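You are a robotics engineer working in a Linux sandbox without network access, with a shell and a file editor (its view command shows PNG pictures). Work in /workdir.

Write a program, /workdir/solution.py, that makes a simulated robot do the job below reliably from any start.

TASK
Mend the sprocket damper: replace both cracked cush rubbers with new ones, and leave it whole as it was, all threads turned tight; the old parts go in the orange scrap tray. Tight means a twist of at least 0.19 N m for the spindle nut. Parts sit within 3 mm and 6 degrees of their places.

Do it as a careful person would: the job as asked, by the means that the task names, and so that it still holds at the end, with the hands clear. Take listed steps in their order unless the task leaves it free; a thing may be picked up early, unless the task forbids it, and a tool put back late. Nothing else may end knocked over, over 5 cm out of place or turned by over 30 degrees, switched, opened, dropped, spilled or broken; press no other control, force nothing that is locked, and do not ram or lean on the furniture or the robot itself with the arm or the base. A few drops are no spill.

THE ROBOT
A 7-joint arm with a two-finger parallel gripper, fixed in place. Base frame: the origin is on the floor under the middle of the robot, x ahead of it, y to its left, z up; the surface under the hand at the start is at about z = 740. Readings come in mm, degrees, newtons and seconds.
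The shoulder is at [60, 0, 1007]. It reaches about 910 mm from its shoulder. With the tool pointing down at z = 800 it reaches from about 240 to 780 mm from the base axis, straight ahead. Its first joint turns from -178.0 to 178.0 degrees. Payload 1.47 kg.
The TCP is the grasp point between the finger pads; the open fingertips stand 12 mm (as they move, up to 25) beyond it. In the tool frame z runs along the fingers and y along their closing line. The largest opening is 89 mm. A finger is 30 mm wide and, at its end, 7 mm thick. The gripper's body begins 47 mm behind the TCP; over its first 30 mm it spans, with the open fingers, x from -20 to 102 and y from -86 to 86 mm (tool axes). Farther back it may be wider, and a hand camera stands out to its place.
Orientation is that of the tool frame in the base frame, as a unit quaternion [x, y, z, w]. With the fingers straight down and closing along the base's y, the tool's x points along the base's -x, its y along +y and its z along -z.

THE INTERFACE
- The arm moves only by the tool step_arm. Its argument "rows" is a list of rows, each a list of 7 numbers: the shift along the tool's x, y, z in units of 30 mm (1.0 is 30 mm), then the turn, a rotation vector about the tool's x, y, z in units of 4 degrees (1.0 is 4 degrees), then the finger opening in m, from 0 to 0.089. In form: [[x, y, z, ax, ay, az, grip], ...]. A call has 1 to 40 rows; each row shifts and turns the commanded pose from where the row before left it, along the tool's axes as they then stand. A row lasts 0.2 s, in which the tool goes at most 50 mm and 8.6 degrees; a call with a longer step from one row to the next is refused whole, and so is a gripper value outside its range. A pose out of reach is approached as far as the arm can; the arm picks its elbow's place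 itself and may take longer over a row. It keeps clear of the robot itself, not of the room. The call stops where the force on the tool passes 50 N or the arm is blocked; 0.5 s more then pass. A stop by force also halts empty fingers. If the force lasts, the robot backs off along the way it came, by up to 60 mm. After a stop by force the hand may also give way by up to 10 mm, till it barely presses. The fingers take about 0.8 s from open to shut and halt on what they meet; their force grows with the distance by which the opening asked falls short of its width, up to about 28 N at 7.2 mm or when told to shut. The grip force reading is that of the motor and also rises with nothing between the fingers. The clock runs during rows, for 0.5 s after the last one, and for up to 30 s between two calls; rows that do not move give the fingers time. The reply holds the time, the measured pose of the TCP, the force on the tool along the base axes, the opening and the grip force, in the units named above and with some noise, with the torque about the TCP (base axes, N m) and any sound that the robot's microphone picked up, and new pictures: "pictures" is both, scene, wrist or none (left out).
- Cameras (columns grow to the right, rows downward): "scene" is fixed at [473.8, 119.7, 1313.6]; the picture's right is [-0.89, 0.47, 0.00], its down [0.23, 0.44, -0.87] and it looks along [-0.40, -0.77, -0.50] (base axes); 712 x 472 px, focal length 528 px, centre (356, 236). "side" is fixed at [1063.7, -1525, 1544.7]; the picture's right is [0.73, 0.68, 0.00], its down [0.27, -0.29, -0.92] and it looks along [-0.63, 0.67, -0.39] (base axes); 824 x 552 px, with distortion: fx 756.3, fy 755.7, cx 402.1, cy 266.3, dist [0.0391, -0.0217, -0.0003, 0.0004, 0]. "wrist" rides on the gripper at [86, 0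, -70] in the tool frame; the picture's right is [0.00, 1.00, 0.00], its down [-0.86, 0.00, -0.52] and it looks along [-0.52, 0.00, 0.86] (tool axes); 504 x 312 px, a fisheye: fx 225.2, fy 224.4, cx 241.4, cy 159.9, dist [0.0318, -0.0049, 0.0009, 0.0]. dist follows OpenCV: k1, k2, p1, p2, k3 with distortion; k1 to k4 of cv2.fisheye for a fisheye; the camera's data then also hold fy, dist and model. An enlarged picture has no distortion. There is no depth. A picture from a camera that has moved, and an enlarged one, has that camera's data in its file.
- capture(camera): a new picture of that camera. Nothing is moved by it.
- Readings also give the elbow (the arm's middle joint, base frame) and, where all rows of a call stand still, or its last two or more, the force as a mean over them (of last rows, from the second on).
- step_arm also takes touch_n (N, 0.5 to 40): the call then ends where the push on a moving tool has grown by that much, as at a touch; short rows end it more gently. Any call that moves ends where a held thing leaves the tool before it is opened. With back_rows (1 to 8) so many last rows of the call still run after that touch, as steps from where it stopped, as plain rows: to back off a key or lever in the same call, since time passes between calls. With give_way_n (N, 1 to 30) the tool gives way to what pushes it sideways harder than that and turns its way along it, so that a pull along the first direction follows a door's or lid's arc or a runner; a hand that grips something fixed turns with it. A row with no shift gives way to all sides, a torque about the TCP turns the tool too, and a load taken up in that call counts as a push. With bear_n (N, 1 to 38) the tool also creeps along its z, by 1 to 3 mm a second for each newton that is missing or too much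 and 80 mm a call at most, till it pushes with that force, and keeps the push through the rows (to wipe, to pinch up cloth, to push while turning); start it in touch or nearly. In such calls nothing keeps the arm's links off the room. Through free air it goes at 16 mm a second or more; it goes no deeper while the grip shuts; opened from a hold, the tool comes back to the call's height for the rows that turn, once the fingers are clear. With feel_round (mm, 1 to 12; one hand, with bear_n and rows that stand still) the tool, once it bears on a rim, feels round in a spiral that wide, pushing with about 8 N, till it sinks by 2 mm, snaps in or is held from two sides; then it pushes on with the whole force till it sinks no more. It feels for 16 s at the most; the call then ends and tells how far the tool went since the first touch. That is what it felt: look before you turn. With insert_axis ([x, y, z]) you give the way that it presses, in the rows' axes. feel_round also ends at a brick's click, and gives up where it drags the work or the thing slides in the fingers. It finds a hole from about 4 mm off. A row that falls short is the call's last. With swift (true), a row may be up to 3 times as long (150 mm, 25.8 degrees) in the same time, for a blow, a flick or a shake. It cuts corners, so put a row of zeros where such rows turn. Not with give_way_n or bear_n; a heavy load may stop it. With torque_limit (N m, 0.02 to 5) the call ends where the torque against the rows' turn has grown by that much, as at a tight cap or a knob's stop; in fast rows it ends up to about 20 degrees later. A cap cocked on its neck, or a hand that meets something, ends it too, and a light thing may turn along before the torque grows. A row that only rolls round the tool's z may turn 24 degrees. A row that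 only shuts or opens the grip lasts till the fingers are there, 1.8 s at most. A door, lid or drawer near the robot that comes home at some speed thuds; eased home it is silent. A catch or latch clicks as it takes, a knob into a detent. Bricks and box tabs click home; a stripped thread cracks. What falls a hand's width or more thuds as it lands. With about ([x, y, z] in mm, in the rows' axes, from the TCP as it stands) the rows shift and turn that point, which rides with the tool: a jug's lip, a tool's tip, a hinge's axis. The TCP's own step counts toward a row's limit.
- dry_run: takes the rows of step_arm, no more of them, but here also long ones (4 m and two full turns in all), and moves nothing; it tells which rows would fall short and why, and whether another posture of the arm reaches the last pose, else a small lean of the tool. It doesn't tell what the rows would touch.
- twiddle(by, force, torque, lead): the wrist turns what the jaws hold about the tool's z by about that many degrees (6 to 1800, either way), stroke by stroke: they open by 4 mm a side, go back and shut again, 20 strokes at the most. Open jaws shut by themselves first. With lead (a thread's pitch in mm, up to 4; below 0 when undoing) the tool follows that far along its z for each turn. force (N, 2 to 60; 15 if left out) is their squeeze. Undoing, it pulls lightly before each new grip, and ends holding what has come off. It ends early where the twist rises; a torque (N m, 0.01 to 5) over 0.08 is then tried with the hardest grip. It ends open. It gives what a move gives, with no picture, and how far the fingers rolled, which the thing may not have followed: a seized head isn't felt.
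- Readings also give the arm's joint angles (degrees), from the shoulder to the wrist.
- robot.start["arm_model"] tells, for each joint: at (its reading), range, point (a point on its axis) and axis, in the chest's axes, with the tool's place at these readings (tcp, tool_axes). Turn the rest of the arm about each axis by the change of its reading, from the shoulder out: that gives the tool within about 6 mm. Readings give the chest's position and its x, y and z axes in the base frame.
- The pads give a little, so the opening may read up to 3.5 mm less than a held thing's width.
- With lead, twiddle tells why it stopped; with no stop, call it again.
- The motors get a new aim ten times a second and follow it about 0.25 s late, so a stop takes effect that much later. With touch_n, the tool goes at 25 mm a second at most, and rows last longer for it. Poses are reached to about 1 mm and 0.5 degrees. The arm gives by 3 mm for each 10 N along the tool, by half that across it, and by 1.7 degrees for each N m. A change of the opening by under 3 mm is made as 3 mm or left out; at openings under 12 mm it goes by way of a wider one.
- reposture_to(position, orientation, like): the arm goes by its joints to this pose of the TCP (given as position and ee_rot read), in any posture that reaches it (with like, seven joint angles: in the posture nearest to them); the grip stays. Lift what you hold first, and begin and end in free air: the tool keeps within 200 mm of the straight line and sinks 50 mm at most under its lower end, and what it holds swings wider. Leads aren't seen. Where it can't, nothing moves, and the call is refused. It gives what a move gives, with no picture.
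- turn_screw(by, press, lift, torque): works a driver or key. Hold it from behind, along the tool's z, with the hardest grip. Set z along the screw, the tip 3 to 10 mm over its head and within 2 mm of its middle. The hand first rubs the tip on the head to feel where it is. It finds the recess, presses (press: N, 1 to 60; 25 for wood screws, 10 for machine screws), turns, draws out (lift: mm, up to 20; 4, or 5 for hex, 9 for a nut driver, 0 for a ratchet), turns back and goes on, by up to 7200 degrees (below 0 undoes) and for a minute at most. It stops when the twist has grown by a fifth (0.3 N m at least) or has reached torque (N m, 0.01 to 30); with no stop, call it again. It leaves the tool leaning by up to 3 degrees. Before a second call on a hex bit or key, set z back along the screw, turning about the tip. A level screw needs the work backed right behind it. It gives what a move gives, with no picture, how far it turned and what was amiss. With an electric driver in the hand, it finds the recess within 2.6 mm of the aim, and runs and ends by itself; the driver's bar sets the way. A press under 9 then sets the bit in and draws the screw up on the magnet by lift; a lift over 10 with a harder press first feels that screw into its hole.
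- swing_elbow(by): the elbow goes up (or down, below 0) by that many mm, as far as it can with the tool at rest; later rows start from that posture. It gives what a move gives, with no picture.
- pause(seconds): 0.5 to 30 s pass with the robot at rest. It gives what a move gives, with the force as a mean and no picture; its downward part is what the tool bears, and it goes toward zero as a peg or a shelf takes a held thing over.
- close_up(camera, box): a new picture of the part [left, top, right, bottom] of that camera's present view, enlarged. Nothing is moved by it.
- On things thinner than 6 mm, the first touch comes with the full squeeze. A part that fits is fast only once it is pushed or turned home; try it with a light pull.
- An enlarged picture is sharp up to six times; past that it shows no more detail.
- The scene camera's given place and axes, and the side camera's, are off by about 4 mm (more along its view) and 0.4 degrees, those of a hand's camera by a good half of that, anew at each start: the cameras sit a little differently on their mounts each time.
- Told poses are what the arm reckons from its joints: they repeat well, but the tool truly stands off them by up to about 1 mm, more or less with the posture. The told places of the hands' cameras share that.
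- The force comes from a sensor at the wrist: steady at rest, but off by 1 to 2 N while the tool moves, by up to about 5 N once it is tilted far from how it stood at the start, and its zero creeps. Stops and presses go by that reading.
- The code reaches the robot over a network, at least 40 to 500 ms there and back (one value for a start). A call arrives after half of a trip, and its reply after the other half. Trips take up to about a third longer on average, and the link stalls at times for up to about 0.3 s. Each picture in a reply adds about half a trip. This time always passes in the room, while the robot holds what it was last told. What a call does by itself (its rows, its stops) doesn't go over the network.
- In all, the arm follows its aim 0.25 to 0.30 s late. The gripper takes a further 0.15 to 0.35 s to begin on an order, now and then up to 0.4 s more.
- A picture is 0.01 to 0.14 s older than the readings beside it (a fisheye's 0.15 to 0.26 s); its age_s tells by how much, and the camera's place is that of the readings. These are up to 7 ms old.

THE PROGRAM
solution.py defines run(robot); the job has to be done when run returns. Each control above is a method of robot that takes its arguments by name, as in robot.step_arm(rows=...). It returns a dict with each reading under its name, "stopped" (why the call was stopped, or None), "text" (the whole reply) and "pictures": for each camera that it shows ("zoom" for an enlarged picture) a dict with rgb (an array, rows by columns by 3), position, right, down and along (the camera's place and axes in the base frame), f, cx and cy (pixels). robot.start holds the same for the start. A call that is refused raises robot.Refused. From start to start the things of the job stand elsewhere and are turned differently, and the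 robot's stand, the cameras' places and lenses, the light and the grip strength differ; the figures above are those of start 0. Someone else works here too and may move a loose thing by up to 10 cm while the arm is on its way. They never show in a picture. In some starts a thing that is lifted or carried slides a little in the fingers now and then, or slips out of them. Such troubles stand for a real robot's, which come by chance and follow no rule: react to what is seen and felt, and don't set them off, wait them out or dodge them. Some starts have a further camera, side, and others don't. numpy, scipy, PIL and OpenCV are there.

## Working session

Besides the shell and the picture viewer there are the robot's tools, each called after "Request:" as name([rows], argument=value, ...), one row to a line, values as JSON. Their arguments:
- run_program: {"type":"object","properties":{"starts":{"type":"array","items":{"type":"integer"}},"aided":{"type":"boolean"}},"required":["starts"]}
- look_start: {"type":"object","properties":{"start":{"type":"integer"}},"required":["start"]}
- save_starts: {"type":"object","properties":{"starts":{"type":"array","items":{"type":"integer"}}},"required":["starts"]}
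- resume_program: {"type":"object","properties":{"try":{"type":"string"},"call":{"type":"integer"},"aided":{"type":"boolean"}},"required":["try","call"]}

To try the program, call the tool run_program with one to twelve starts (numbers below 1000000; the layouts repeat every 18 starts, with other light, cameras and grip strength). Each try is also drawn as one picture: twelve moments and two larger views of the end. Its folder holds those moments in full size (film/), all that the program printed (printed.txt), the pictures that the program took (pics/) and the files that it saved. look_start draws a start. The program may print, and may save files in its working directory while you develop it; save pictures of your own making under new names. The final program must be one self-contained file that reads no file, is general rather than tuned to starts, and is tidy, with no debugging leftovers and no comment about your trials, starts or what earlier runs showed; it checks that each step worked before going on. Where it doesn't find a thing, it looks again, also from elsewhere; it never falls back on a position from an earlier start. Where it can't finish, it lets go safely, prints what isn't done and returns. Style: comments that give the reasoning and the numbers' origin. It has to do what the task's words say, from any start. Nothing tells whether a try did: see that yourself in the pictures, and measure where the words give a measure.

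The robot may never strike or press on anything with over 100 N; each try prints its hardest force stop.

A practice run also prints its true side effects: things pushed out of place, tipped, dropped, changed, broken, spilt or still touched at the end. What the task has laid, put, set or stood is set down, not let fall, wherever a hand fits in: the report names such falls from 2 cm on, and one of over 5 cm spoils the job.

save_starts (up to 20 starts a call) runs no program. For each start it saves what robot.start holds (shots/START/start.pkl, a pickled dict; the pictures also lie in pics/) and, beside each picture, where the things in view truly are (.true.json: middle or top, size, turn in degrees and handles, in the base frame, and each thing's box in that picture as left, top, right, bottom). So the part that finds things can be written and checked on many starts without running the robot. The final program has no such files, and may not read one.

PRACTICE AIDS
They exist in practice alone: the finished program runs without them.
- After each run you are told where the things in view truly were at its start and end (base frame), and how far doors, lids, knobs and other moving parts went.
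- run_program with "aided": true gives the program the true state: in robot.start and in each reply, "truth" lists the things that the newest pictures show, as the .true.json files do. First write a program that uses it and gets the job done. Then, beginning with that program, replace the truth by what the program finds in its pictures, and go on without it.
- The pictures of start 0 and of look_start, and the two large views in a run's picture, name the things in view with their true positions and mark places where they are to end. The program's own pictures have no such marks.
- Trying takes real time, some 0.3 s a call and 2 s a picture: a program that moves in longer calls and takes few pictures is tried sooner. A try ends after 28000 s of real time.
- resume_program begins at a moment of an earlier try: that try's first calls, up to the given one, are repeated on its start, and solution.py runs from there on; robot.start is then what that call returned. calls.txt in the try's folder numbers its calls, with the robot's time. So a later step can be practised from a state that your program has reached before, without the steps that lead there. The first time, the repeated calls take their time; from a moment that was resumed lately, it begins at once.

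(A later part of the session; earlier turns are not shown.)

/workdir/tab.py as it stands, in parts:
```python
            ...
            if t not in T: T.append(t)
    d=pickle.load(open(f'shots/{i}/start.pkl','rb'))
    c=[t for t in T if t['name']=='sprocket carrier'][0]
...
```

View /workdir/pics/m1.png

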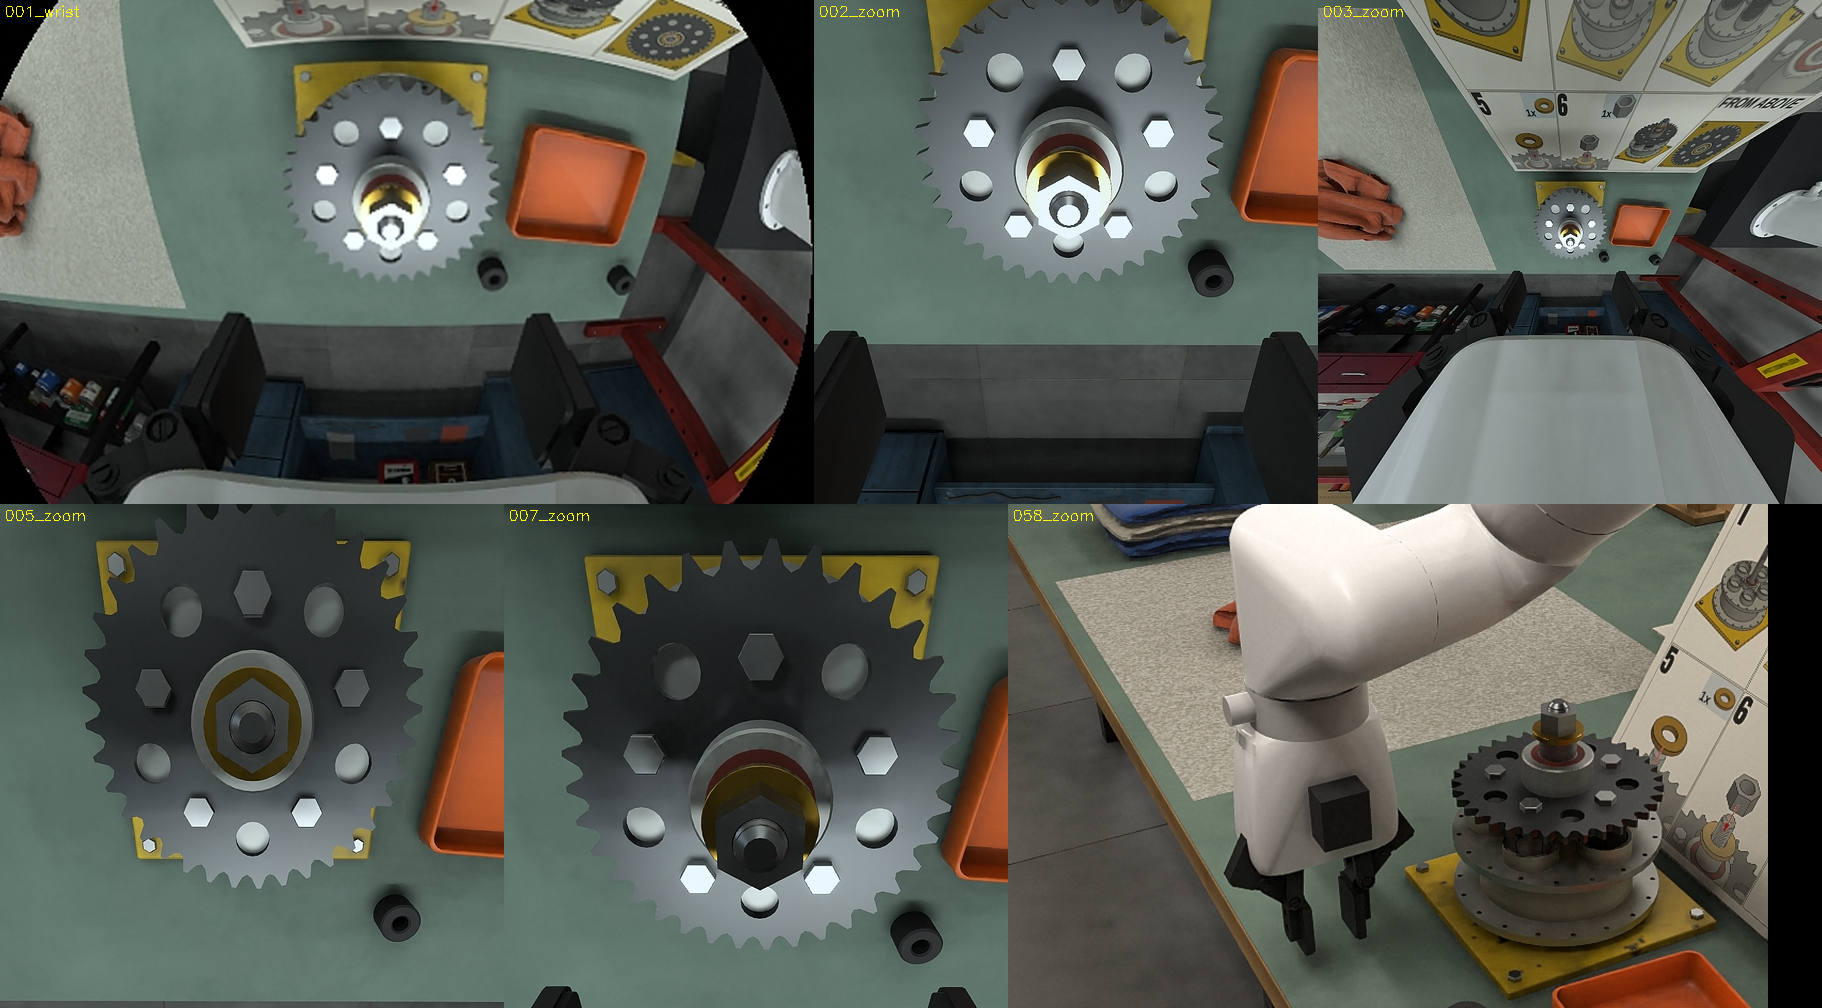

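```bash
cd /workdir && cat > dev/base.py <<'E'
import numpy as np, cv2, pickle, time
from scipy.spatial.transform import Rotation as Rot
np.set_printoptions(precision=2, suppress=True, linewidth=160)
def down(psi, lean=0.0):
    a=np.radians(psi)
    R=np.array([[np.cos(a),np.sin(a),0],[np.sin(a),-np.cos(a),0],[0,0,-1.0]])
    return R@Rot.from_euler('y',lean,degrees=True).as_matrix()
def reach(g): return np.interp(g,[0,12,24,30,36,45,56,70,89],[24.1,24.9,24.9,24.8,24.5,23.3,21.8,18.6,12.2])
class Arm:
    def __init__(s,robot):
        s.r=robot; s.last=robot.start; s.grip=min(0.089,robot.start['finger_gap']/1000)
        if robot.start['gripper_force']>5: s.grip=0
        s.sync()
    def sync(s): s.cp,s.cR=s.p,s.R
    @property
    def p(s): return np.array(s.last['position'],float)
    @property
    def R(s): return Rot.from_quat(s.last['ee_rot']).as_matrix()
    @property
    def psi(s): R=s.R; return np.degrees(np.arctan2(R[1,0],R[0,0]))
    def show(s,tag=''):
        l=s.last
        print(tag,'t',l['t'],'p',l['position'],'e',(s.p-s.cp).round(1),'er',np.degrees(Rot.from_matrix(s.R@s.cR.T).as_rotvec()).round(1),'psi %.1f'%s.psi,'F',l['ft_force'],'T',l['wrist_torque'],'gap',l['finger_gap'],l['gripper_force'],'q7',l['joint angles'][6],'stop',(l['stopped'] or '')[:60])
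    def note(s):
        print('   >>',' | '.join(x for x in s.last['text'].split('\n') if x.split(':')[0] not in('t','position','ee_rot','ft_force','wrist_torque','finger_gap','gripper_force','joint angles','elbow','chest position','chest axes')))
    def rows(s,p,R,step=30,turn=8):
        p0,R0=s.cp,s.cR
        rv=Rot.from_matrix(R0.T@R).as_rotvec()
        n=max(1,int(np.ceil(max(np.linalg.norm(p-p0)/step,np.degrees(np.linalg.norm(rv))/turn))))
        out=[];Rk=R0
        for k in range(n):
            out.append([*(Rk.T@(p-p0)/n/30),*(np.degrees(rv)/n/4),s.grip])
            Rk=Rk@Rot.from_rotvec(rv/n).as_matrix()
        return [[float(v) for v in r] for r in out]
    def go(s,p=None,R=None,step=30,turn=8,grip=None,still=0,tag='go',**kw):
        if grip is not None: s.grip=grip/1000
        p=s.cp if p is None else np.array(p,float); R=s.cR if R is None else R
        p0=s.cp
        rows=s.rows(p,R,step,turn)+[[0]*6+[s.grip]]*still
        for i in range(0,len(rows),40):
            s.last=s.r.step_arm(rows=rows[i:i+40],**kw)
            if s.last['stopped']: break
        s.cp,s.cR=p,R
        if s.last['stopped'] or 'bear_n' in kw or 'give_way_n' in kw:
            if 'touch_n' in kw:
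                d=(p-p0)/np.linalg.norm(p-p0); s.cp=p0+d*((s.p-p0)@d)
            else: s.sync()
        s.show(tag)
        if s.last['stopped'] and 'touch_n' not in kw: s.note()
        return s.last
    def up(s,dz,**kw): return s.go(s.cp+[0,0,dz],**kw)
    def jaw(s,g,n=1,**kw):
        s.grip=g/1000
        s.last=s.r.step_arm(rows=[[0]*6+[s.grip]]*n,**kw); s.show('jaw %g'%g); return s.last
    def pause(s,t=0.5): s.last=s.r.pause(seconds=t); s.show('pause')
    def tw(s,**kw):
        s.last=s.r.twiddle(**kw); s.show('twiddle %s'%kw); s.note(); s.sync()
        s.grip=0 if s.last['gripper_force']>4 else s.last['finger_gap']/1000
    def zoom(s,box=(171,90,311,230),cam='wrist'): return s.r.close_up(camera=cam,box=list(box))
def truth(r,name): return [t for t in r['truth'] if name in t['name']]
def tell(r,*names):
    for t in r['truth']:
        if any(n in t['name'] for n in names): print('    T',t['name'],t['centre'],t['yaw'],t['tilt'])
E
cat > dev/e2.py <<'E'
def run(robot):
    a=Arm(robot)
    c=np.array(truth(robot.start,'carrier')[0]['centre'])
    a.go([c[0],c[1],1000],down(180))
    a.pause(); a.pause(1)
    a.go([c[0]+30,c[1],980],down(180),still=3)
    a.pause()
    for d in ([0.3,0,0],[0.3,0,0],[0.3,0,0],[0,0.3,0],[0,0.3,0],[0,0.3,0],[0,0,.3],[0,0,.3],[0,0,.3],[-1,-1,-1],[-1,-1,-1]):
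        a.go(a.cp+d)
    a.go([c[0],c[1],950],down(180),grip=40)
    a.go([c[0],c[1],913],down(180),step=10)
    a.pause()
    a.zoom()
    a.jaw(0,pictures='both'); a.pause()
    a.zoom()
    a.tw(by=-360,lead=-2,torque=0.6)
    r=robot.capture(camera='scene'); tell(r,'nut')
    a.zoom()
    a.tw(by=-360,lead=-2,torque=0.6)
    r=robot.capture(camera='scene'); tell(r,'nut')
    a.zoom()
E
cat dev/base.py dev/e2.py > solution.py
```

```text
(no output)
```

Request:
run_program(starts=[0], aided=true)

```text
start 0: the program ran to its end; ended at 85 s after 29 calls; force stops 0; side effects: none; picture: runs/004_start0/film.png
truly, at the start (base frame, mm): black cush rubber middle [193.0, -469.0, 753.0], turned -89.0 degrees; black cush rubber middle [100.0, -606.0, 819.0], turned 90.0 degrees; black cush rubber middle [205.0, -296.0, 753.0], turned -70.0 degrees; black cush rubber middle [51.0, -538.0, 819.0], turned 90.0 degrees; sprocket carrier middle [65.0, -580.0, 840.0], turned 90.0 degrees; wheel spacer middle [65.0, -580.0, 874.0], turned 90.0 degrees; spindle washer middle [65.0, -580.0, 884.0], turned 90.0 degrees; spindle nut middle [65.0, -580.0, 893.0], turned 90.0 degrees; cracked cush rubber middle [51.0, -622.0, 819.0], turned 90.0 degrees; cracked cush rubber middle [100.0, -554.0, 819.0], turned 90.0 degrees; w scrap top [89.0, -394.0, 744.0], turned 86.0 degrees; orange scrap tray middle [89.0, -394.0, 755.0], turned 86.0 degrees; sprocket damper leaflet middle [-136.0, -497.0, 873.0], turned 90.0 degrees
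truly, at the end (base frame, mm): black cush rubber middle [193.0, -469.0, 753.0], turned -89.0 degrees; black cush rubber middle [100.0, -606.0, 819.0], turned 90.0 degrees; black cush rubber middle [205.0, -296.0, 753.0], turned -70.0 degrees; black cush rubber middle [51.0, -538.0, 819.0], turned 90.0 degrees; sprocket carrier middle [65.0, -580.0, 840.0], turned 90.0 degrees; wheel spacer middle [65.0, -580.0, 874.0], turned 90.0 degrees; spindle washer middle [65.0, -580.0, 884.0], turned 90.0 degrees; spindle nut middle [65.0, -580.0, 896.0], turned 90.0 degrees; cracked cush rubber middle [51.0, -622.0, 819.0], turned 90.0 degrees; cracked cush rubber middle [100.0, -554.0, 819.0], turned 90.0 degrees; w scrap top [89.0, -394.0, 744.0], turned 86.0 degrees; sprocket damper leaflet middle [-136.0, -497.0, 873.0], turned 90.0 degrees; orange scrap tray middle [89.0, -394.0, 755.0], turned 86.0 degrees
si 180.0 F [0.1, 0.2, 0.0] T [-0.02, 0.01, 0.0] gap 88.8 0.0 q7 93.0 stop 
go t 13.1 p [95.7, -580.3, 980.3] e [-0.2 -0.9  0.3] er [ 0.1 -0.   0. ] psi 180.0 F [0.0, 0.1, 0.0] T [-0.01, 0.0, 0.0] gap 88.8 0.0 q7 93.0 stop 
go t 13.9 p [96.3, -579.3, 980.6] e [ 0.4 -0.2  0.6] er [ 0.1 -0.   0. ] psi 180.0 F [0.2, 0.2, 0.1] T [-0.02, 0.03, 0.01] gap 88.8 0.0 q7 93.0 stop 
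go t 14.7 p [96.2, -579.3, 980.5] e [ 0.3 -0.2  0.2] er [ 0.1 -0.   0. ] psi 180.0 F [0.3, 0.3, 0.1] T [-0.03, 0.04, 0.0] gap 88.8 0.0 q7 93.0 stop 
go t 15.5 p [96.2, -579.3, 980.5] e [ 0.3 -0.2 -0.1] er [ 0.1 -0.   0. ] psi 180.0 F [0.3, 0.2, 0.1] T [-0.04, 0.04, 0.0] gap 88.8 0.1 q7 93.0 stop 
go t 16.3 p [96.0, -579.4, 981.4] e [ 0.1 -0.3  0.5] er [ 0.1 -0.   0. ] psi 180.0 F [0.2, 0.2, 0.2] T [-0.02, 0.03, 0.01] gap 88.8 0.0 q7 93.0 stop 
go t 17.1 p [94.6, -580.3, 980.1] e [-0.3 -0.2  0.2] er [ 0.1 -0.   0. ] psi 180.0 F [0.0, 0.1, 0.2] T [-0.01, 0.01, 0.0] gap 88.8 0.0 q7 92.9 stop 
go t 17.9 p [94.1, -581.4, 979.1] e [ 0.2 -0.3  0.2] er [ 0.1 -0.   0. ] psi 180.0 F [0.2, 0.0, 0.3] T [0.0, 0.03, 0.0] gap 88.8 0.1 q7 92.8 stop 
go t 18.8 p [65.8, -580.1, 950.6] e [ 0.8 -0.1  0.6] er [ 0.3  0.1 -0.1] psi 179.9 F [0.3, 0.1, 0.1] T [-0.01, 0.05, 0.0] gap 39.6 0.1 q7 89.7 stop 
go t 20.2 p [65.6, -580.2, 913.8] e [ 0.6 -0.2  0.8] er [ 0.3  0.1 -0.1] psi 179.9 F [0.1, 0.1, 0.2] T [-0.01, 0.03, 0.0] gap 39.6 0.1 q7 89.5 stop 
pause t 21.3 p [65.6, -580.2, 914.0] e [ 0.6 -0.2  1. ] er [ 0.3  0.1 -0.1] psi 179.9 F [0.1, 0.1, 0.3] T [-0.01, 0.03, 0.01] gap 39.6 0.0 q7 89.5 stop 
jaw 0 t 22.7 p [65.9, -579.7, 914.1] e [0.9 0.3 1.1] er [ 0.5  0.1 -0.1] psi 179.9 F [0.7, 3.1, 1.0] T [0.01, 0.04, -0.01] gap 24.0 27.4 q7 89.5 stop 
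pause t 23.8 p [65.9, -579.7, 914.1] e [0.9 0.3 1.1] er [ 0.5  0.1 -0.1] psi 179.9 F [0.7, 3.1, 1.0] T [0.0, 0.03, 0.0] gap 24.0 27.9 q7 89.5 stop 
twiddle {'by': -360, 'lead': -2, 'torque': 0.6} t 49.5 p [65.5, -579.2, 915.8] e [0.5 0.8 2.8] er [ -0.4   0.2 179.9] psi -0.1 F [0.1, 0.5, 0.1] T [-0.07, 0.01, 0.0] gap 36.4 0.1 q7 -84.3 stop 
   >> mean force: [0.08, 0.4, 0.08] | fingers rolled: -360.0 | strokes: 3
    T spindle nut [65.0, -580.0, 895.0] 90.0 0
twiddle {'by': -360, 'lead': -2, 'torque': 0.6} t 84.5 p [65.1, -579.7, 917.0] e [-0.4 -0.5  1.2] er [ 0.5 -0.1  0. ] psi -0.1 F [0.1, -0.1, 0.2] T [0.01, 0.01, 0.0] gap 36.4 0.0 q7 -84.4 stop 
   >> mean force: [-0.01, -0.02, 0.21] | fingers rolled: -360.0 | strokes: 4
    T spindle nut [65.0, -580.0, 896.0] 90.0 0
```

```bash
cd /workdir && cat $(ls -d runs/* | tail -1)/printed.txt
```

```text
go t 3.2 p [65.9, -580.6, 1001.3] e [ 0.9 -0.6  1.3] er [ 0.1 -0.   0. ] psi 180.0 F [0.1, 0.1, 0.0] T [-0.02, 0.01, 0.0] gap 88.8 0.0 q7 89.3 stop 
pause t 4.2 p [65.8, -580.5, 1001.2] e [ 0.8 -0.5  1.2] er [ 0.1 -0.   0. ] psi 180.0 F [0.1, 0.0, -0.1] T [-0.01, 0.01, 0.0] gap 88.8 0.2 q7 89.3 stop 
pause t 5.8 p [65.8, -580.5, 1001.2] e [ 0.8 -0.5  1.2] er [ 0.1 -0.   0. ] psi 180.0 F [0.1, 0.1, 0.0] T [-0.01, 0.01, 0.0] gap 88.8 0.1 q7 89.3 stop 
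go t 8.2 p [95.7, -580.3, 980.3] e [ 0.7 -0.3  0.3] er [ 0.1 -0.   0. ] psi 180.0 F [0.0, 0.2, 0.0] T [-0.03, 0.0, 0.0] gap 88.8 0.1 q7 93.0 stop 
pause t 9.2 p [95.6, -580.3, 980.3] e [ 0.6 -0.3  0.3] er [ 0.1 -0.   0. ] psi 180.0 F [0.0, 0.2, -0.1] T [-0.02, 0.01, 0.0] gap 88.8 0.0 q7 93.0 stop 
go t 10.0 p [95.7, -580.3, 980.3] e [ 0.4 -0.3  0.3] er [ 0.1 -0.   0. ] psi 180.0 F [0.0, 0.1, -0.1] T [-0.01, 0.0, 0.0] gap 88.8 0.1 q7 93.0 stop 
go t 10.8 p [95.7, -580.3, 980.3] e [ 0.1 -0.3  0.3] er [ 0.1 -0.   0. ] psi 180.0 F [0.1, 0.2, 0.0] T [-0.02, 0.01, 0.0] gap 88.8 0.2 q7 93.0 stop 
go t 11.6 p [95.7, -580.3, 980.3] e [-0.2 -0.3  0.3] er [ 0.1 -0.   0. ] psi 180.0 F [0.0, 0.1, 0.0] T [-0.02, 0.0, 0.0] gap 88.8 0.1 q7 93.0 stop 
go t 12.3 p [95.6, -580.3, 980.3] e [-0.3 -0.6  0.3] er [ 0.1 -0.   0. ] psi 180.0 F [0.1, 0.2, 0.0] T [-0.02, 0.01, 0.0] gap 88.8 0.0 q7 93.0 stop 
go t 13.1 p [95.7, -580.3, 980.3] e [-0.2 -0.9  0.3] er [ 0.1 -0.   0. ] psi 180.0 F [0.0, 0.1, 0.0] T [-0.01, 0.0, 0.0] gap 88.8 0.0 q7 93.0 stop 
go t 13.9 p [96.3, -579.3, 980.6] e [ 0.4 -0.2  0.6] er [ 0.1 -0.   0. ] psi 180.0 F [0.2, 0.2, 0.1] T [-0.02, 0.03, 0.01] gap 88.8 0.0 q7 93.0 stop 
go t 14.7 p [96.2, -579.3, 980.5] e [ 0.3 -0.2  0.2] er [ 0.1 -0.   0. ] psi 180.0 F [0.3, 0.3, 0.1] T [-0.03, 0.04, 0.0] gap 88.8 0.0 q7 93.0 stop 
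go t 15.5 p [96.2, -579.3, 980.5] e [ 0.3 -0.2 -0.1] er [ 0.1 -0.   0. ] psi 180.0 F [0.3, 0.2, 0.1] T [-0.04, 0.04, 0.0] gap 88.8 0.1 q7 93.0 stop 
go t 16.3 p [96.0, -579.4, 981.4] e [ 0.1 -0.3  0.5] er [ 0.1 -0.   0. ] psi 180.0 F [0.2, 0.2, 0.2] T [-0.02, 0.03, 0.01] gap 88.8 0.0 q7 93.0 stop 
go t 17.1 p [94.6, -580.3, 980.1] e [-0.3 -0.2  0.2] er [ 0.1 -0.   0. ] psi 180.0 F [0.0, 0.1, 0.2] T [-0.01, 0.01, 0.0] gap 88.8 0.0 q7 92.9 stop 
go t 17.9 p [94.1, -581.4, 979.1] e [ 0.2 -0.3  0.2] er [ 0.1 -0.   0. ] psi 180.0 F [0.2, 0.0, 0.3] T [0.0, 0.03, 0.0] gap 88.8 0.1 q7 92.8 stop 
go t 18.8 p [65.8, -580.1, 950.6] e [ 0.8 -0.1  0.6] er [ 0.3  0.1 -0.1] psi 179.9 F [0.3, 0.1, 0.1] T [-0.01, 0.05, 0.0] gap 39.6 0.1 q7 89.7 stop 
go t 20.2 p [65.6, -580.2, 913.8] e [ 0.6 -0.2  0.8] er [ 0.3  0.1 -0.1] psi 179.9 F [0.1, 0.1, 0.2] T [-0.01, 0.03, 0.0] gap 39.6 0.1 q7 89.5 stop 
pause t 21.3 p [65.6, -580.2, 914.0] e [ 0.6 -0.2  1. ] er [ 0.3  0.1 -0.1] psi 179.9 F [0.1, 0.1, 0.3] T [-0.01, 0.03, 0.01] gap 39.6 0.0 q7 89.5 stop 
jaw 0 t 22.7 p [65.9, -579.7, 914.1] e [0.9 0.3 1.1] er [ 0.5  0.1 -0.1] psi 179.9 F [0.7, 3.1, 1.0] T [0.01, 0.04, -0.01] gap 24.0 27.4 q7 89.5 stop 
pause t 23.8 p [65.9, -579.7, 914.1] e [0.9 0.3 1.1] er [ 0.5  0.1 -0.1] psi 179.9 F [0.7, 3.1, 1.0] T [0.0, 0.03, 0.0] gap 24.0 27.9 q7 89.5 stop 
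twiddle {'by': -360, 'lead': -2, 'torque': 0.6} t 49.5 p [65.5, -579.2, 915.8] e [0.5 0.8 2.8] er [ -0.4   0.2 179.9] psi -0.1 F [0.1, 0.5, 0.1] T [-0.07, 0.01, 0.0] gap 36.4 0.1 q7 -84.3 stop 
   >> mean force: [0.08, 0.4, 0.08] | fingers rolled: -360.0 | strokes: 3
    T spindle nut [65.0, -580.0, 895.0] 90.0 0
twiddle {'by': -360, 'lead': -2, 'torque': 0.6} t 84.5 p [65.1, -579.7, 917.0] e [-0.4 -0.5  1.2] er [ 0.5 -0.1  0. ] psi -0.1 F [0.1, -0.1, 0.2] T [0.01, 0.01, 0.0] gap 36.4 0.0 q7 -84.4 stop 
   >> mean force: [-0.01, -0.02, 0.21] | fingers rolled: -360.0 | strokes: 4
    T spindle nut [65.0, -580.0, 896.0] 90.0 0
```

```bash
cd /workdir && tail -8 runs/004_start0/calls.txt; cat > dev/e3.py <<'E'
def run(robot):
    a=Arm(robot)
    for k in range(6):
        a.tw(by=-720,lead=-1.5,torque=0.6)
        r=robot.capture(camera='scene'); tell(r,'nut')
        a.zoom()
        if a.last['gripper_force']>4: break
E
cat dev/base.py dev/e3.py > solution.py
```

```text
22 23.8 s pause
23 23.9 s close_up
24 49.5 s twiddle
25 49.6 s capture
26 49.7 s close_up
27 84.5 s twiddle
28 84.6 s capture
29 84.7 s close_up
```

Request:
resume_program(try="004_start0", call=27, aided=true)

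```text
start 0: the program ran to its end; ended at 232 s after 9 calls; force stops 0; side effects: w spindle nut is still touched; picture: runs/005_start0/film.png
truly, at the start (base frame, mm): black cush rubber middle [193.0, -469.0, 753.0], turned -89.0 degrees; black cush rubber middle [100.0, -606.0, 819.0], turned 90.0 degrees; black cush rubber middle [205.0, -296.0, 753.0], turned -70.0 degrees; black cush rubber middle [51.0, -538.0, 819.0], turned 90.0 degrees; sprocket carrier middle [65.0, -580.0, 840.0], turned 90.0 degrees; wheel spacer middle [65.0, -580.0, 874.0], turned 90.0 degrees; spindle washer middle [65.0, -580.0, 884.0], turned 90.0 degrees; spindle nut middle [65.0, -580.0, 893.0], turned 90.0 degrees; cracked cush rubber middle [51.0, -622.0, 819.0], turned 90.0 degrees; cracked cush rubber middle [100.0, -554.0, 819.0], turned 90.0 degrees; w scrap top [89.0, -394.0, 744.0], turned 86.0 degrees; orange scrap tray middle [89.0, -394.0, 755.0], turned 86.0 degrees; sprocket damper leaflet middle [-136.0, -497.0, 873.0], turned 90.0 degrees
truly, at the end (base frame, mm): black cush rubber middle [193.0, -469.0, 753.0], turned -89.0 degrees; black cush rubber middle [100.0, -606.0, 819.0], turned 90.0 degrees; black cush rubber middle [205.0, -296.0, 753.0], turned -70.0 degrees; black cush rubber middle [51.0, -538.0, 819.0], turned 90.0 degrees; sprocket carrier middle [65.0, -580.0, 840.0], turned 90.0 degrees; wheel spacer middle [65.0, -580.0, 874.0], turned 90.0 degrees; spindle washer middle [65.0, -580.0, 884.0], turned 90.0 degrees; spindle nut middle [64.0, -580.0, 908.0], turned -1.0 degrees; cracked cush rubber middle [51.0, -622.0, 819.0], turned 90.0 degrees; cracked cush rubber middle [100.0, -554.0, 819.0], turned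 90.0 degrees; w scrap top [89.0, -394.0, 744.0], turned 86.0 degrees; sprocket damper leaflet middle [-136.0, -497.0, 873.0], turned 90.0 degrees; orange scrap tray middle [89.0, -394.0, 755.0], turned 86.0 degrees
twiddle {'by': -720, 'lead': -1.5, 'torque': 0.6} t 148.8 p [65.4, -579.6, 921.3] e [ 0.4 -0.1  4. ] er [0.2 0.1 0.5] psi 0.3 F [-0.5, 0.2, 0.3] T [-0.04, -0.08, 0.0] gap 36.4 0.0 q7 -84.4 stop 
   >> mean force: [-0.49, 0.25, 0.26] | fingers rolled: -720.0 | strokes: 6
    T spindle nut [65.0, -580.0, 899.0] 90.0 0
twiddle {'by': -720, 'lead': -1.5, 'torque': 0.6} t 211.9 p [65.0, -579.8, 924.9] e [-0.4 -0.2  3.6] er [0.8 0.5 0.6] psi 0.9 F [-0.3, 0.2, 0.4] T [-0.04, -0.05, 0.0] gap 36.4 0.0 q7 -84.7 stop 
   >> mean force: [-0.17, 0.35, 0.32] | fingers rolled: -720.0 | strokes: 6
    T spindle nut [65.0, -580.0, 902.0] 91.0 0
twiddle {'by': -720, 'lead': -1.5, 'torque': 0.6} t 231.4 p [65.1, -580.3, 930.7] e [ 0.1 -0.5  5.8] er [ 0.6 -1.6 88.6] psi 89.5 F [0.0, 0.1, -0.1] T [-0.04, 0.0, 0.0] gap 24.0 27.7 q7 -172.8 stop it has come off its thread and is still held
   >> fingers rolled: -270.0 | strokes: 3 | stopped: it has come off its thread and is still held
    T spindle nut [64.0, -580.0, 908.0] -1.0 2
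```

```bash
cd /workdir && cat > dev/cam.py <<'E'
import numpy as np, cv2, json, pickle
def loadpic(stem):
    d=json.load(open(stem+'.json')); d={k:(np.array(v) if isinstance(v,list) else v) for k,v in d.items()}
    d['rgb']=cv2.imread(stem+'.png')[...,::-1].copy(); return d
def project(c,P):
    Q=np.asarray(P,float)-c['position']
    x,y,z=Q@c['right'],Q@c['down'],Q@c['along']
    m=c.get('model'); k=c.get('dist')
    if m=='fisheye':
        r=np.hypot(x,y)+1e-9; th=np.arctan2(r,z); t2=th*th
        s=th*(1+t2*(k[0]+t2*(k[1]+t2*(k[2]+t2*k[3]))))/r; u,v=x*s,y*s
    else:
        z=np.where(z>1,z,np.nan); u,v=x/z,y/z
        if m:
            r2=u*u+v*v; s=1+r2*(k[0]+r2*(k[1]+r2*k[4]))
            u,v=u*s+2*k[2]*u*v+k[3]*(r2+2*u*u),v*s+k[2]*(r2+2*v*v)+2*k[3]*u*v
    return np.stack([c['f']*u+c['cx'],c.get('fy',c['f'])*v+c['cy']],-1)
def ortho(c,centre,z,half,res,yaw=0):
    g=np.arange(-half,half+res/2,res); X,Y=np.meshgrid(g,-g); a=np.radians(yaw)
    P=np.stack([centre[0]+X*np.cos(a)-Y*np.sin(a),centre[1]+X*np.sin(a)+Y*np.cos(a),np.full_like(X,z)],-1)
    uv=np.nan_to_num(project(c,P),nan=-1e4).astype(np.float32)
    return cv2.remap(c['rgb'],uv[...,0],uv[...,1],cv2.INTER_CUBIC)
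def things(i):
    import glob
    T=[]
    for f in glob.glob(f'/workdir/shots/{i}/pics/*.true.json'):
        for t in json.load(open(f))['things']:
            t={k:v for k,v in t.items() if k!='box'}
            if t not in T: T.append(t)
    return T
E
python3 - <<'E'
import sys; sys.path.insert(0,'dev')
from cam import *
ims=[]
for i in (13,10):
    d=pickle.load(open(f'shots/{i}/start.pkl','rb'))
    c=[t for t in things(i) if 'carrier' in t['name']][0]
    im=ortho(d['pictures']['scene'],c['centre'],740,450,1.0,c['yaw'])[...,::-1].copy()
    for k in range(-400,401,100):
        cv2.line(im,(450+k,0),(450+k,900),(255,255,0),1); cv2.line(im,(0,450+k),(900,450+k),(255,255,0),1)
        cv2.putText(im,str(k),(452+k,895),0,.4,(0,255,255)); cv2.putText(im,str(-k),(2,448+k),0,.4,(0,255,255))
    ims.append(im)
cv2.imwrite('pics/map.png',np.hstack(ims))
E
```

```text
(no output)
```

View /workdir/pics/map.png

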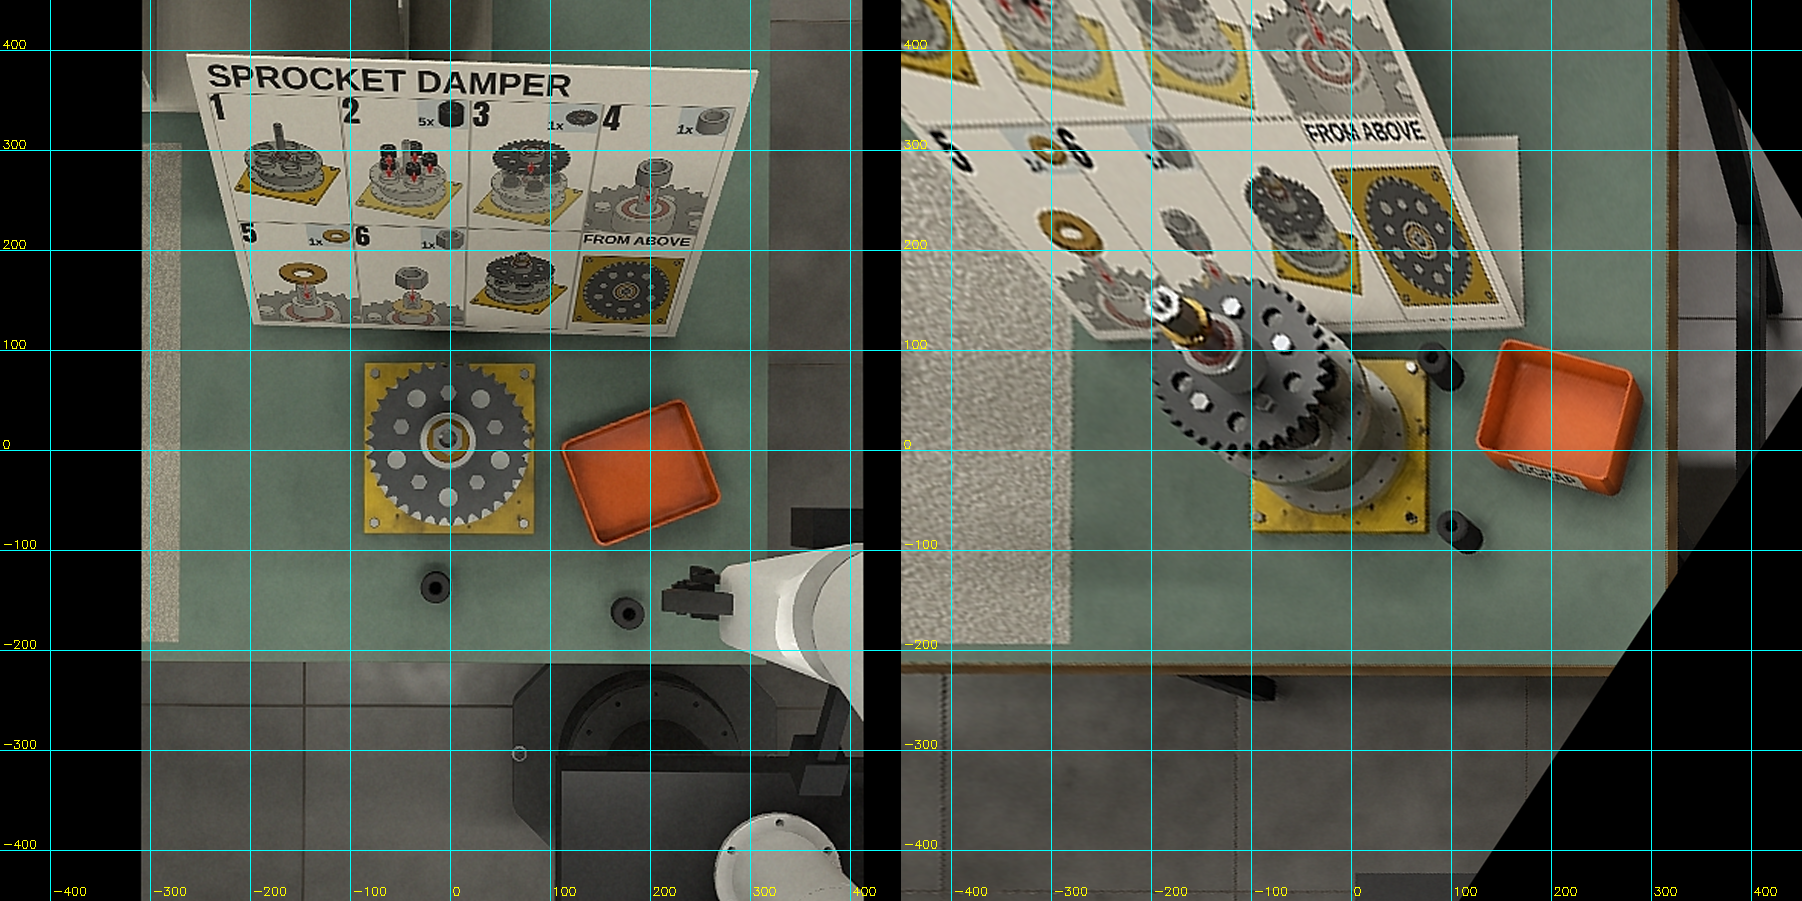

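```bash
cd /workdir && cat runs/005_start0/calls.txt | tail -5; cat > dev/e4.py <<'E'
def run(robot):
    a=Arm(robot)
    H=np.array([65.2,-579.8])
    def T(*n): tell(robot.capture(camera='wrist'),*n)
    def put(xy,zb,psi,op,name):
        a.go([*xy,a.cp[2]],down(psi)); a.go([*xy,zb+8]); a.zoom()
        a.go([*xy,zb-8],step=1.5,touch_n=2,tag='touch'); a.jaw(op); a.up(60); T(name); a.zoom((171,60,311,200))
    a.up(30,step=10); a.zoom(); T('nut')
    a.go(R=down(180))
    put([235,-380],770,180,40,'nut')
    a.go([*a.cp[:2],960]); a.go([*H,960],grip=50); a.zoom((171,60,311,200))
    a.go([*H,881+24.5],step=10); a.jaw(0); a.pause(); a.zoom(); a.up(45,step=5); T('washer'); a.zoom()
    put([245,-430],765,180,50,'washer')
    a.go([*a.cp[:2],960]); a.go([*H,960],grip=40); a.zoom((171,60,311,200))
    a.go([*H,869+24.8],step=10); a.jaw(0); a.pause(); a.zoom(); a.up(55,step=5); T('spacer'); a.zoom()
    put([235,-530],768,180,40,'spacer')
    a.go([*a.cp[:2],960]); a.go([*H,960],grip=70); a.zoom((171,60,311,200))
    a.go([*H,851+22.5],step=10); a.jaw(0); a.pause(); a.zoom(); a.up(20,step=2); a.pause(); T('carrier','rubber'); a.up(90,step=8,pictures='both'); a.pause(); T('carrier'); a.zoom((121,40,361,280))
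    robot.close_up(camera='scene',box=[310,150,450,330])
    robot.close_up(camera='side',box=[290,230,420,390])
    put([222,-655],799.5,180,70,'carrier')
    a.go([*a.cp[:2],960]); a.go([H[0]+40,H[1],960],grip=89,pictures='both'); a.zoom((141,0,341,200)); tell(a.last,'rubber')
    a.go([H[0],H[1],940]); a.zoom((161,40,321,200))
    robot.close_up(camera='scene',box=[320,200,440,320])
    robot.close_up(camera='side',box=[300,280,420,390])
E
cat dev/base.py dev/e4.py > solution.py
```

```text
32 212.0 s capture
33 212.1 s close_up
34 231.4 s twiddle
35 231.5 s capture
36 231.6 s close_up
```

Request:
resume_program(try="005_start0", call=34, aided=true)

```text
start 0: the program ran to its end; ended at 312 s after 79 calls; force stops 2, the hardest at 81 N; side effects: w spindle washer on the floor; w spindle nut on the floor; picture: runs/006_start0/film.png
truly, at the start (base frame, mm): black cush rubber middle [193.0, -469.0, 753.0], turned -89.0 degrees; black cush rubber middle [100.0, -606.0, 819.0], turned 90.0 degrees; black cush rubber middle [205.0, -296.0, 753.0], turned -70.0 degrees; black cush rubber middle [51.0, -538.0, 819.0], turned 90.0 degrees; sprocket carrier middle [65.0, -580.0, 840.0], turned 90.0 degrees; wheel spacer middle [65.0, -580.0, 874.0], turned 90.0 degrees; spindle washer middle [65.0, -580.0, 884.0], turned 90.0 degrees; spindle nut middle [65.0, -580.0, 893.0], turned 90.0 degrees; cracked cush rubber middle [51.0, -622.0, 819.0], turned 90.0 degrees; cracked cush rubber middle [100.0, -554.0, 819.0], turned 90.0 degrees; w scrap top [89.0, -394.0, 744.0], turned 86.0 degrees; orange scrap tray middle [89.0, -394.0, 755.0], turned 86.0 degrees; sprocket damper leaflet middle [-136.0, -497.0, 873.0], turned 90.0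 degrees
truly, at the end (base frame, mm): 
.  -5.1] er [-0.4 -0.3 -0.1] psi 124.2 F [-1.0, 5.1, 25.2] T [0.36, -0.06, 0.24] gap 48.0 27.9 q7 -173.9 stop 
pause t 293.8 p [65.3, -580.8, 868.4] e [ 0.1 -1.  -5.1] er [-0.4 -0.3 -0.1] psi 124.2 F [-1.0, 5.0, 25.2] T [0.37, -0.04, 0.25] gap 48.0 27.4 q7 -173.9 stop 
go t 296.5 p [65.1, -580.5, 868.5] e [ -0.1  -0.7 -25. ] er [-0.2 -0.3 -0.4] psi 123.9 F [2.5, -2.9, -4.8] T [-0.15, -0.02, 0.13] gap 48.0 27.3 q7 -173.6 stop 
pause t 297.6 p [65.1, -580.4, 868.5] e [ -0.1  -0.6 -25. ] er [-0.2 -0.3 -0.1] psi 124.2 F [2.4, -3.1, -4.5] T [-0.15, -0.03, 0.12] gap 48.0 27.5 q7 -173.8 stop 
go t 300.6 p [64.0, -580.5, 962.1] e [ -1.2  -0.7 -21.4] er [-0.1 -0.2 -0.4] psi 123.9 F [0.4, 0.4, -7.0] T [-0.07, 0.07, 0.0] gap 47.6 26.8 q7 -175.0 stop 
pause t 301.7 p [64.0, -580.5, 961.9] e [ -1.2  -0.7 -21.6] er [-0.1 -0.2 -0.4] psi 123.9 F [0.3, 0.5, -6.9] T [-0.07, 0.05, 0.0] gap 47.6 26.9 q7 -175.0 stop 
go t 302.8 p [66.1, -581.5, 961.7] e [-155.9   73.5  -21.8] er [  0.    0.1 -55.5] psi 124.5 F [0.1, 0.4, -6.6] T [-0.06, 0.02, 0.0] gap 47.6 26.5 q7 -175.4 stop 
go t 304.5 p [65.8, -581.5, 868.7] e [0. 0. 0.] er [0. 0. 0.] psi 125.0 F [1.1, 2.7, -0.3] T [0.02, 0.35, 0.19] gap 47.6 26.7 q7 -174.7 stop stopped in row 6: the force on the tool passed its limit at 
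   >> joints allow a turn about the tool's z of: [350.0, 0.0] | stops so far: 2, the hardest at 81 N | stopped in row 6: the force on the tool passed its limit at 81 N (the readings are from after the stop); the commanded pose is now the measured one
touch t 305.7 p [65.8, -581.5, 868.7] e [0. 0. 0.] er [0. 0. 0.] psi 125.0 F [0.2, 1.2, -4.3] T [-0.11, 0.03, 0.07] gap 47.6 27.0 q7 -174.7 stop stopped in row 3: the force on the tool changed by as much a
jaw 70 t 307.1 p [65.1, -582.6, 868.5] e [-0.7 -1.1 -0.2] er [-0.4 -0.3 -0. ] psi 125.0 F [0.2, 0.5, 0.4] T [-0.08, 0.03, 0.0] gap 70.4 0.0 q7 -174.8 stop 
go t 308.0 p [65.0, -581.6, 927.5] e [-0.8 -0.1 -1.2] er [-0.4 -0.2 -0. ] psi 125.0 F [0.1, 0.6, 0.5] T [-0.1, 0.01, 0.0] gap 70.4 0.1 q7 -175.3 stop 
go t 309.2 p [64.3, -581.1, 952.1] e [-1.5  0.4 -7.9] er [-0.3 -0.3 -0.5] psi 124.5 F [-0.1, 0.3, 0.5] T [-0.06, -0.02, 0.0] gap 70.4 0.1 q7 -175.2 stop 
go t 310.1 p [103.0, -579.9, 952.5] e [-2.2 -0.1 -7.5] er [-0.4 -0.2 -0.5] psi 124.5 F [0.5, 0.1, 0.4] T [-0.03, 0.08, 0.01] gap 88.8 0.0 q7 -171.4 stop 
go t 311.5 p [63.2, -579.9, 932.3] e [-2.  -0.1 -7.7] er [-0.3 -0.4 -0.5] psi 124.5 F [0.1, 0.4, 0.4] T [-0.07, 0.01, 0.01] gap 88.8 0.1 q7 -174.8 stop
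```

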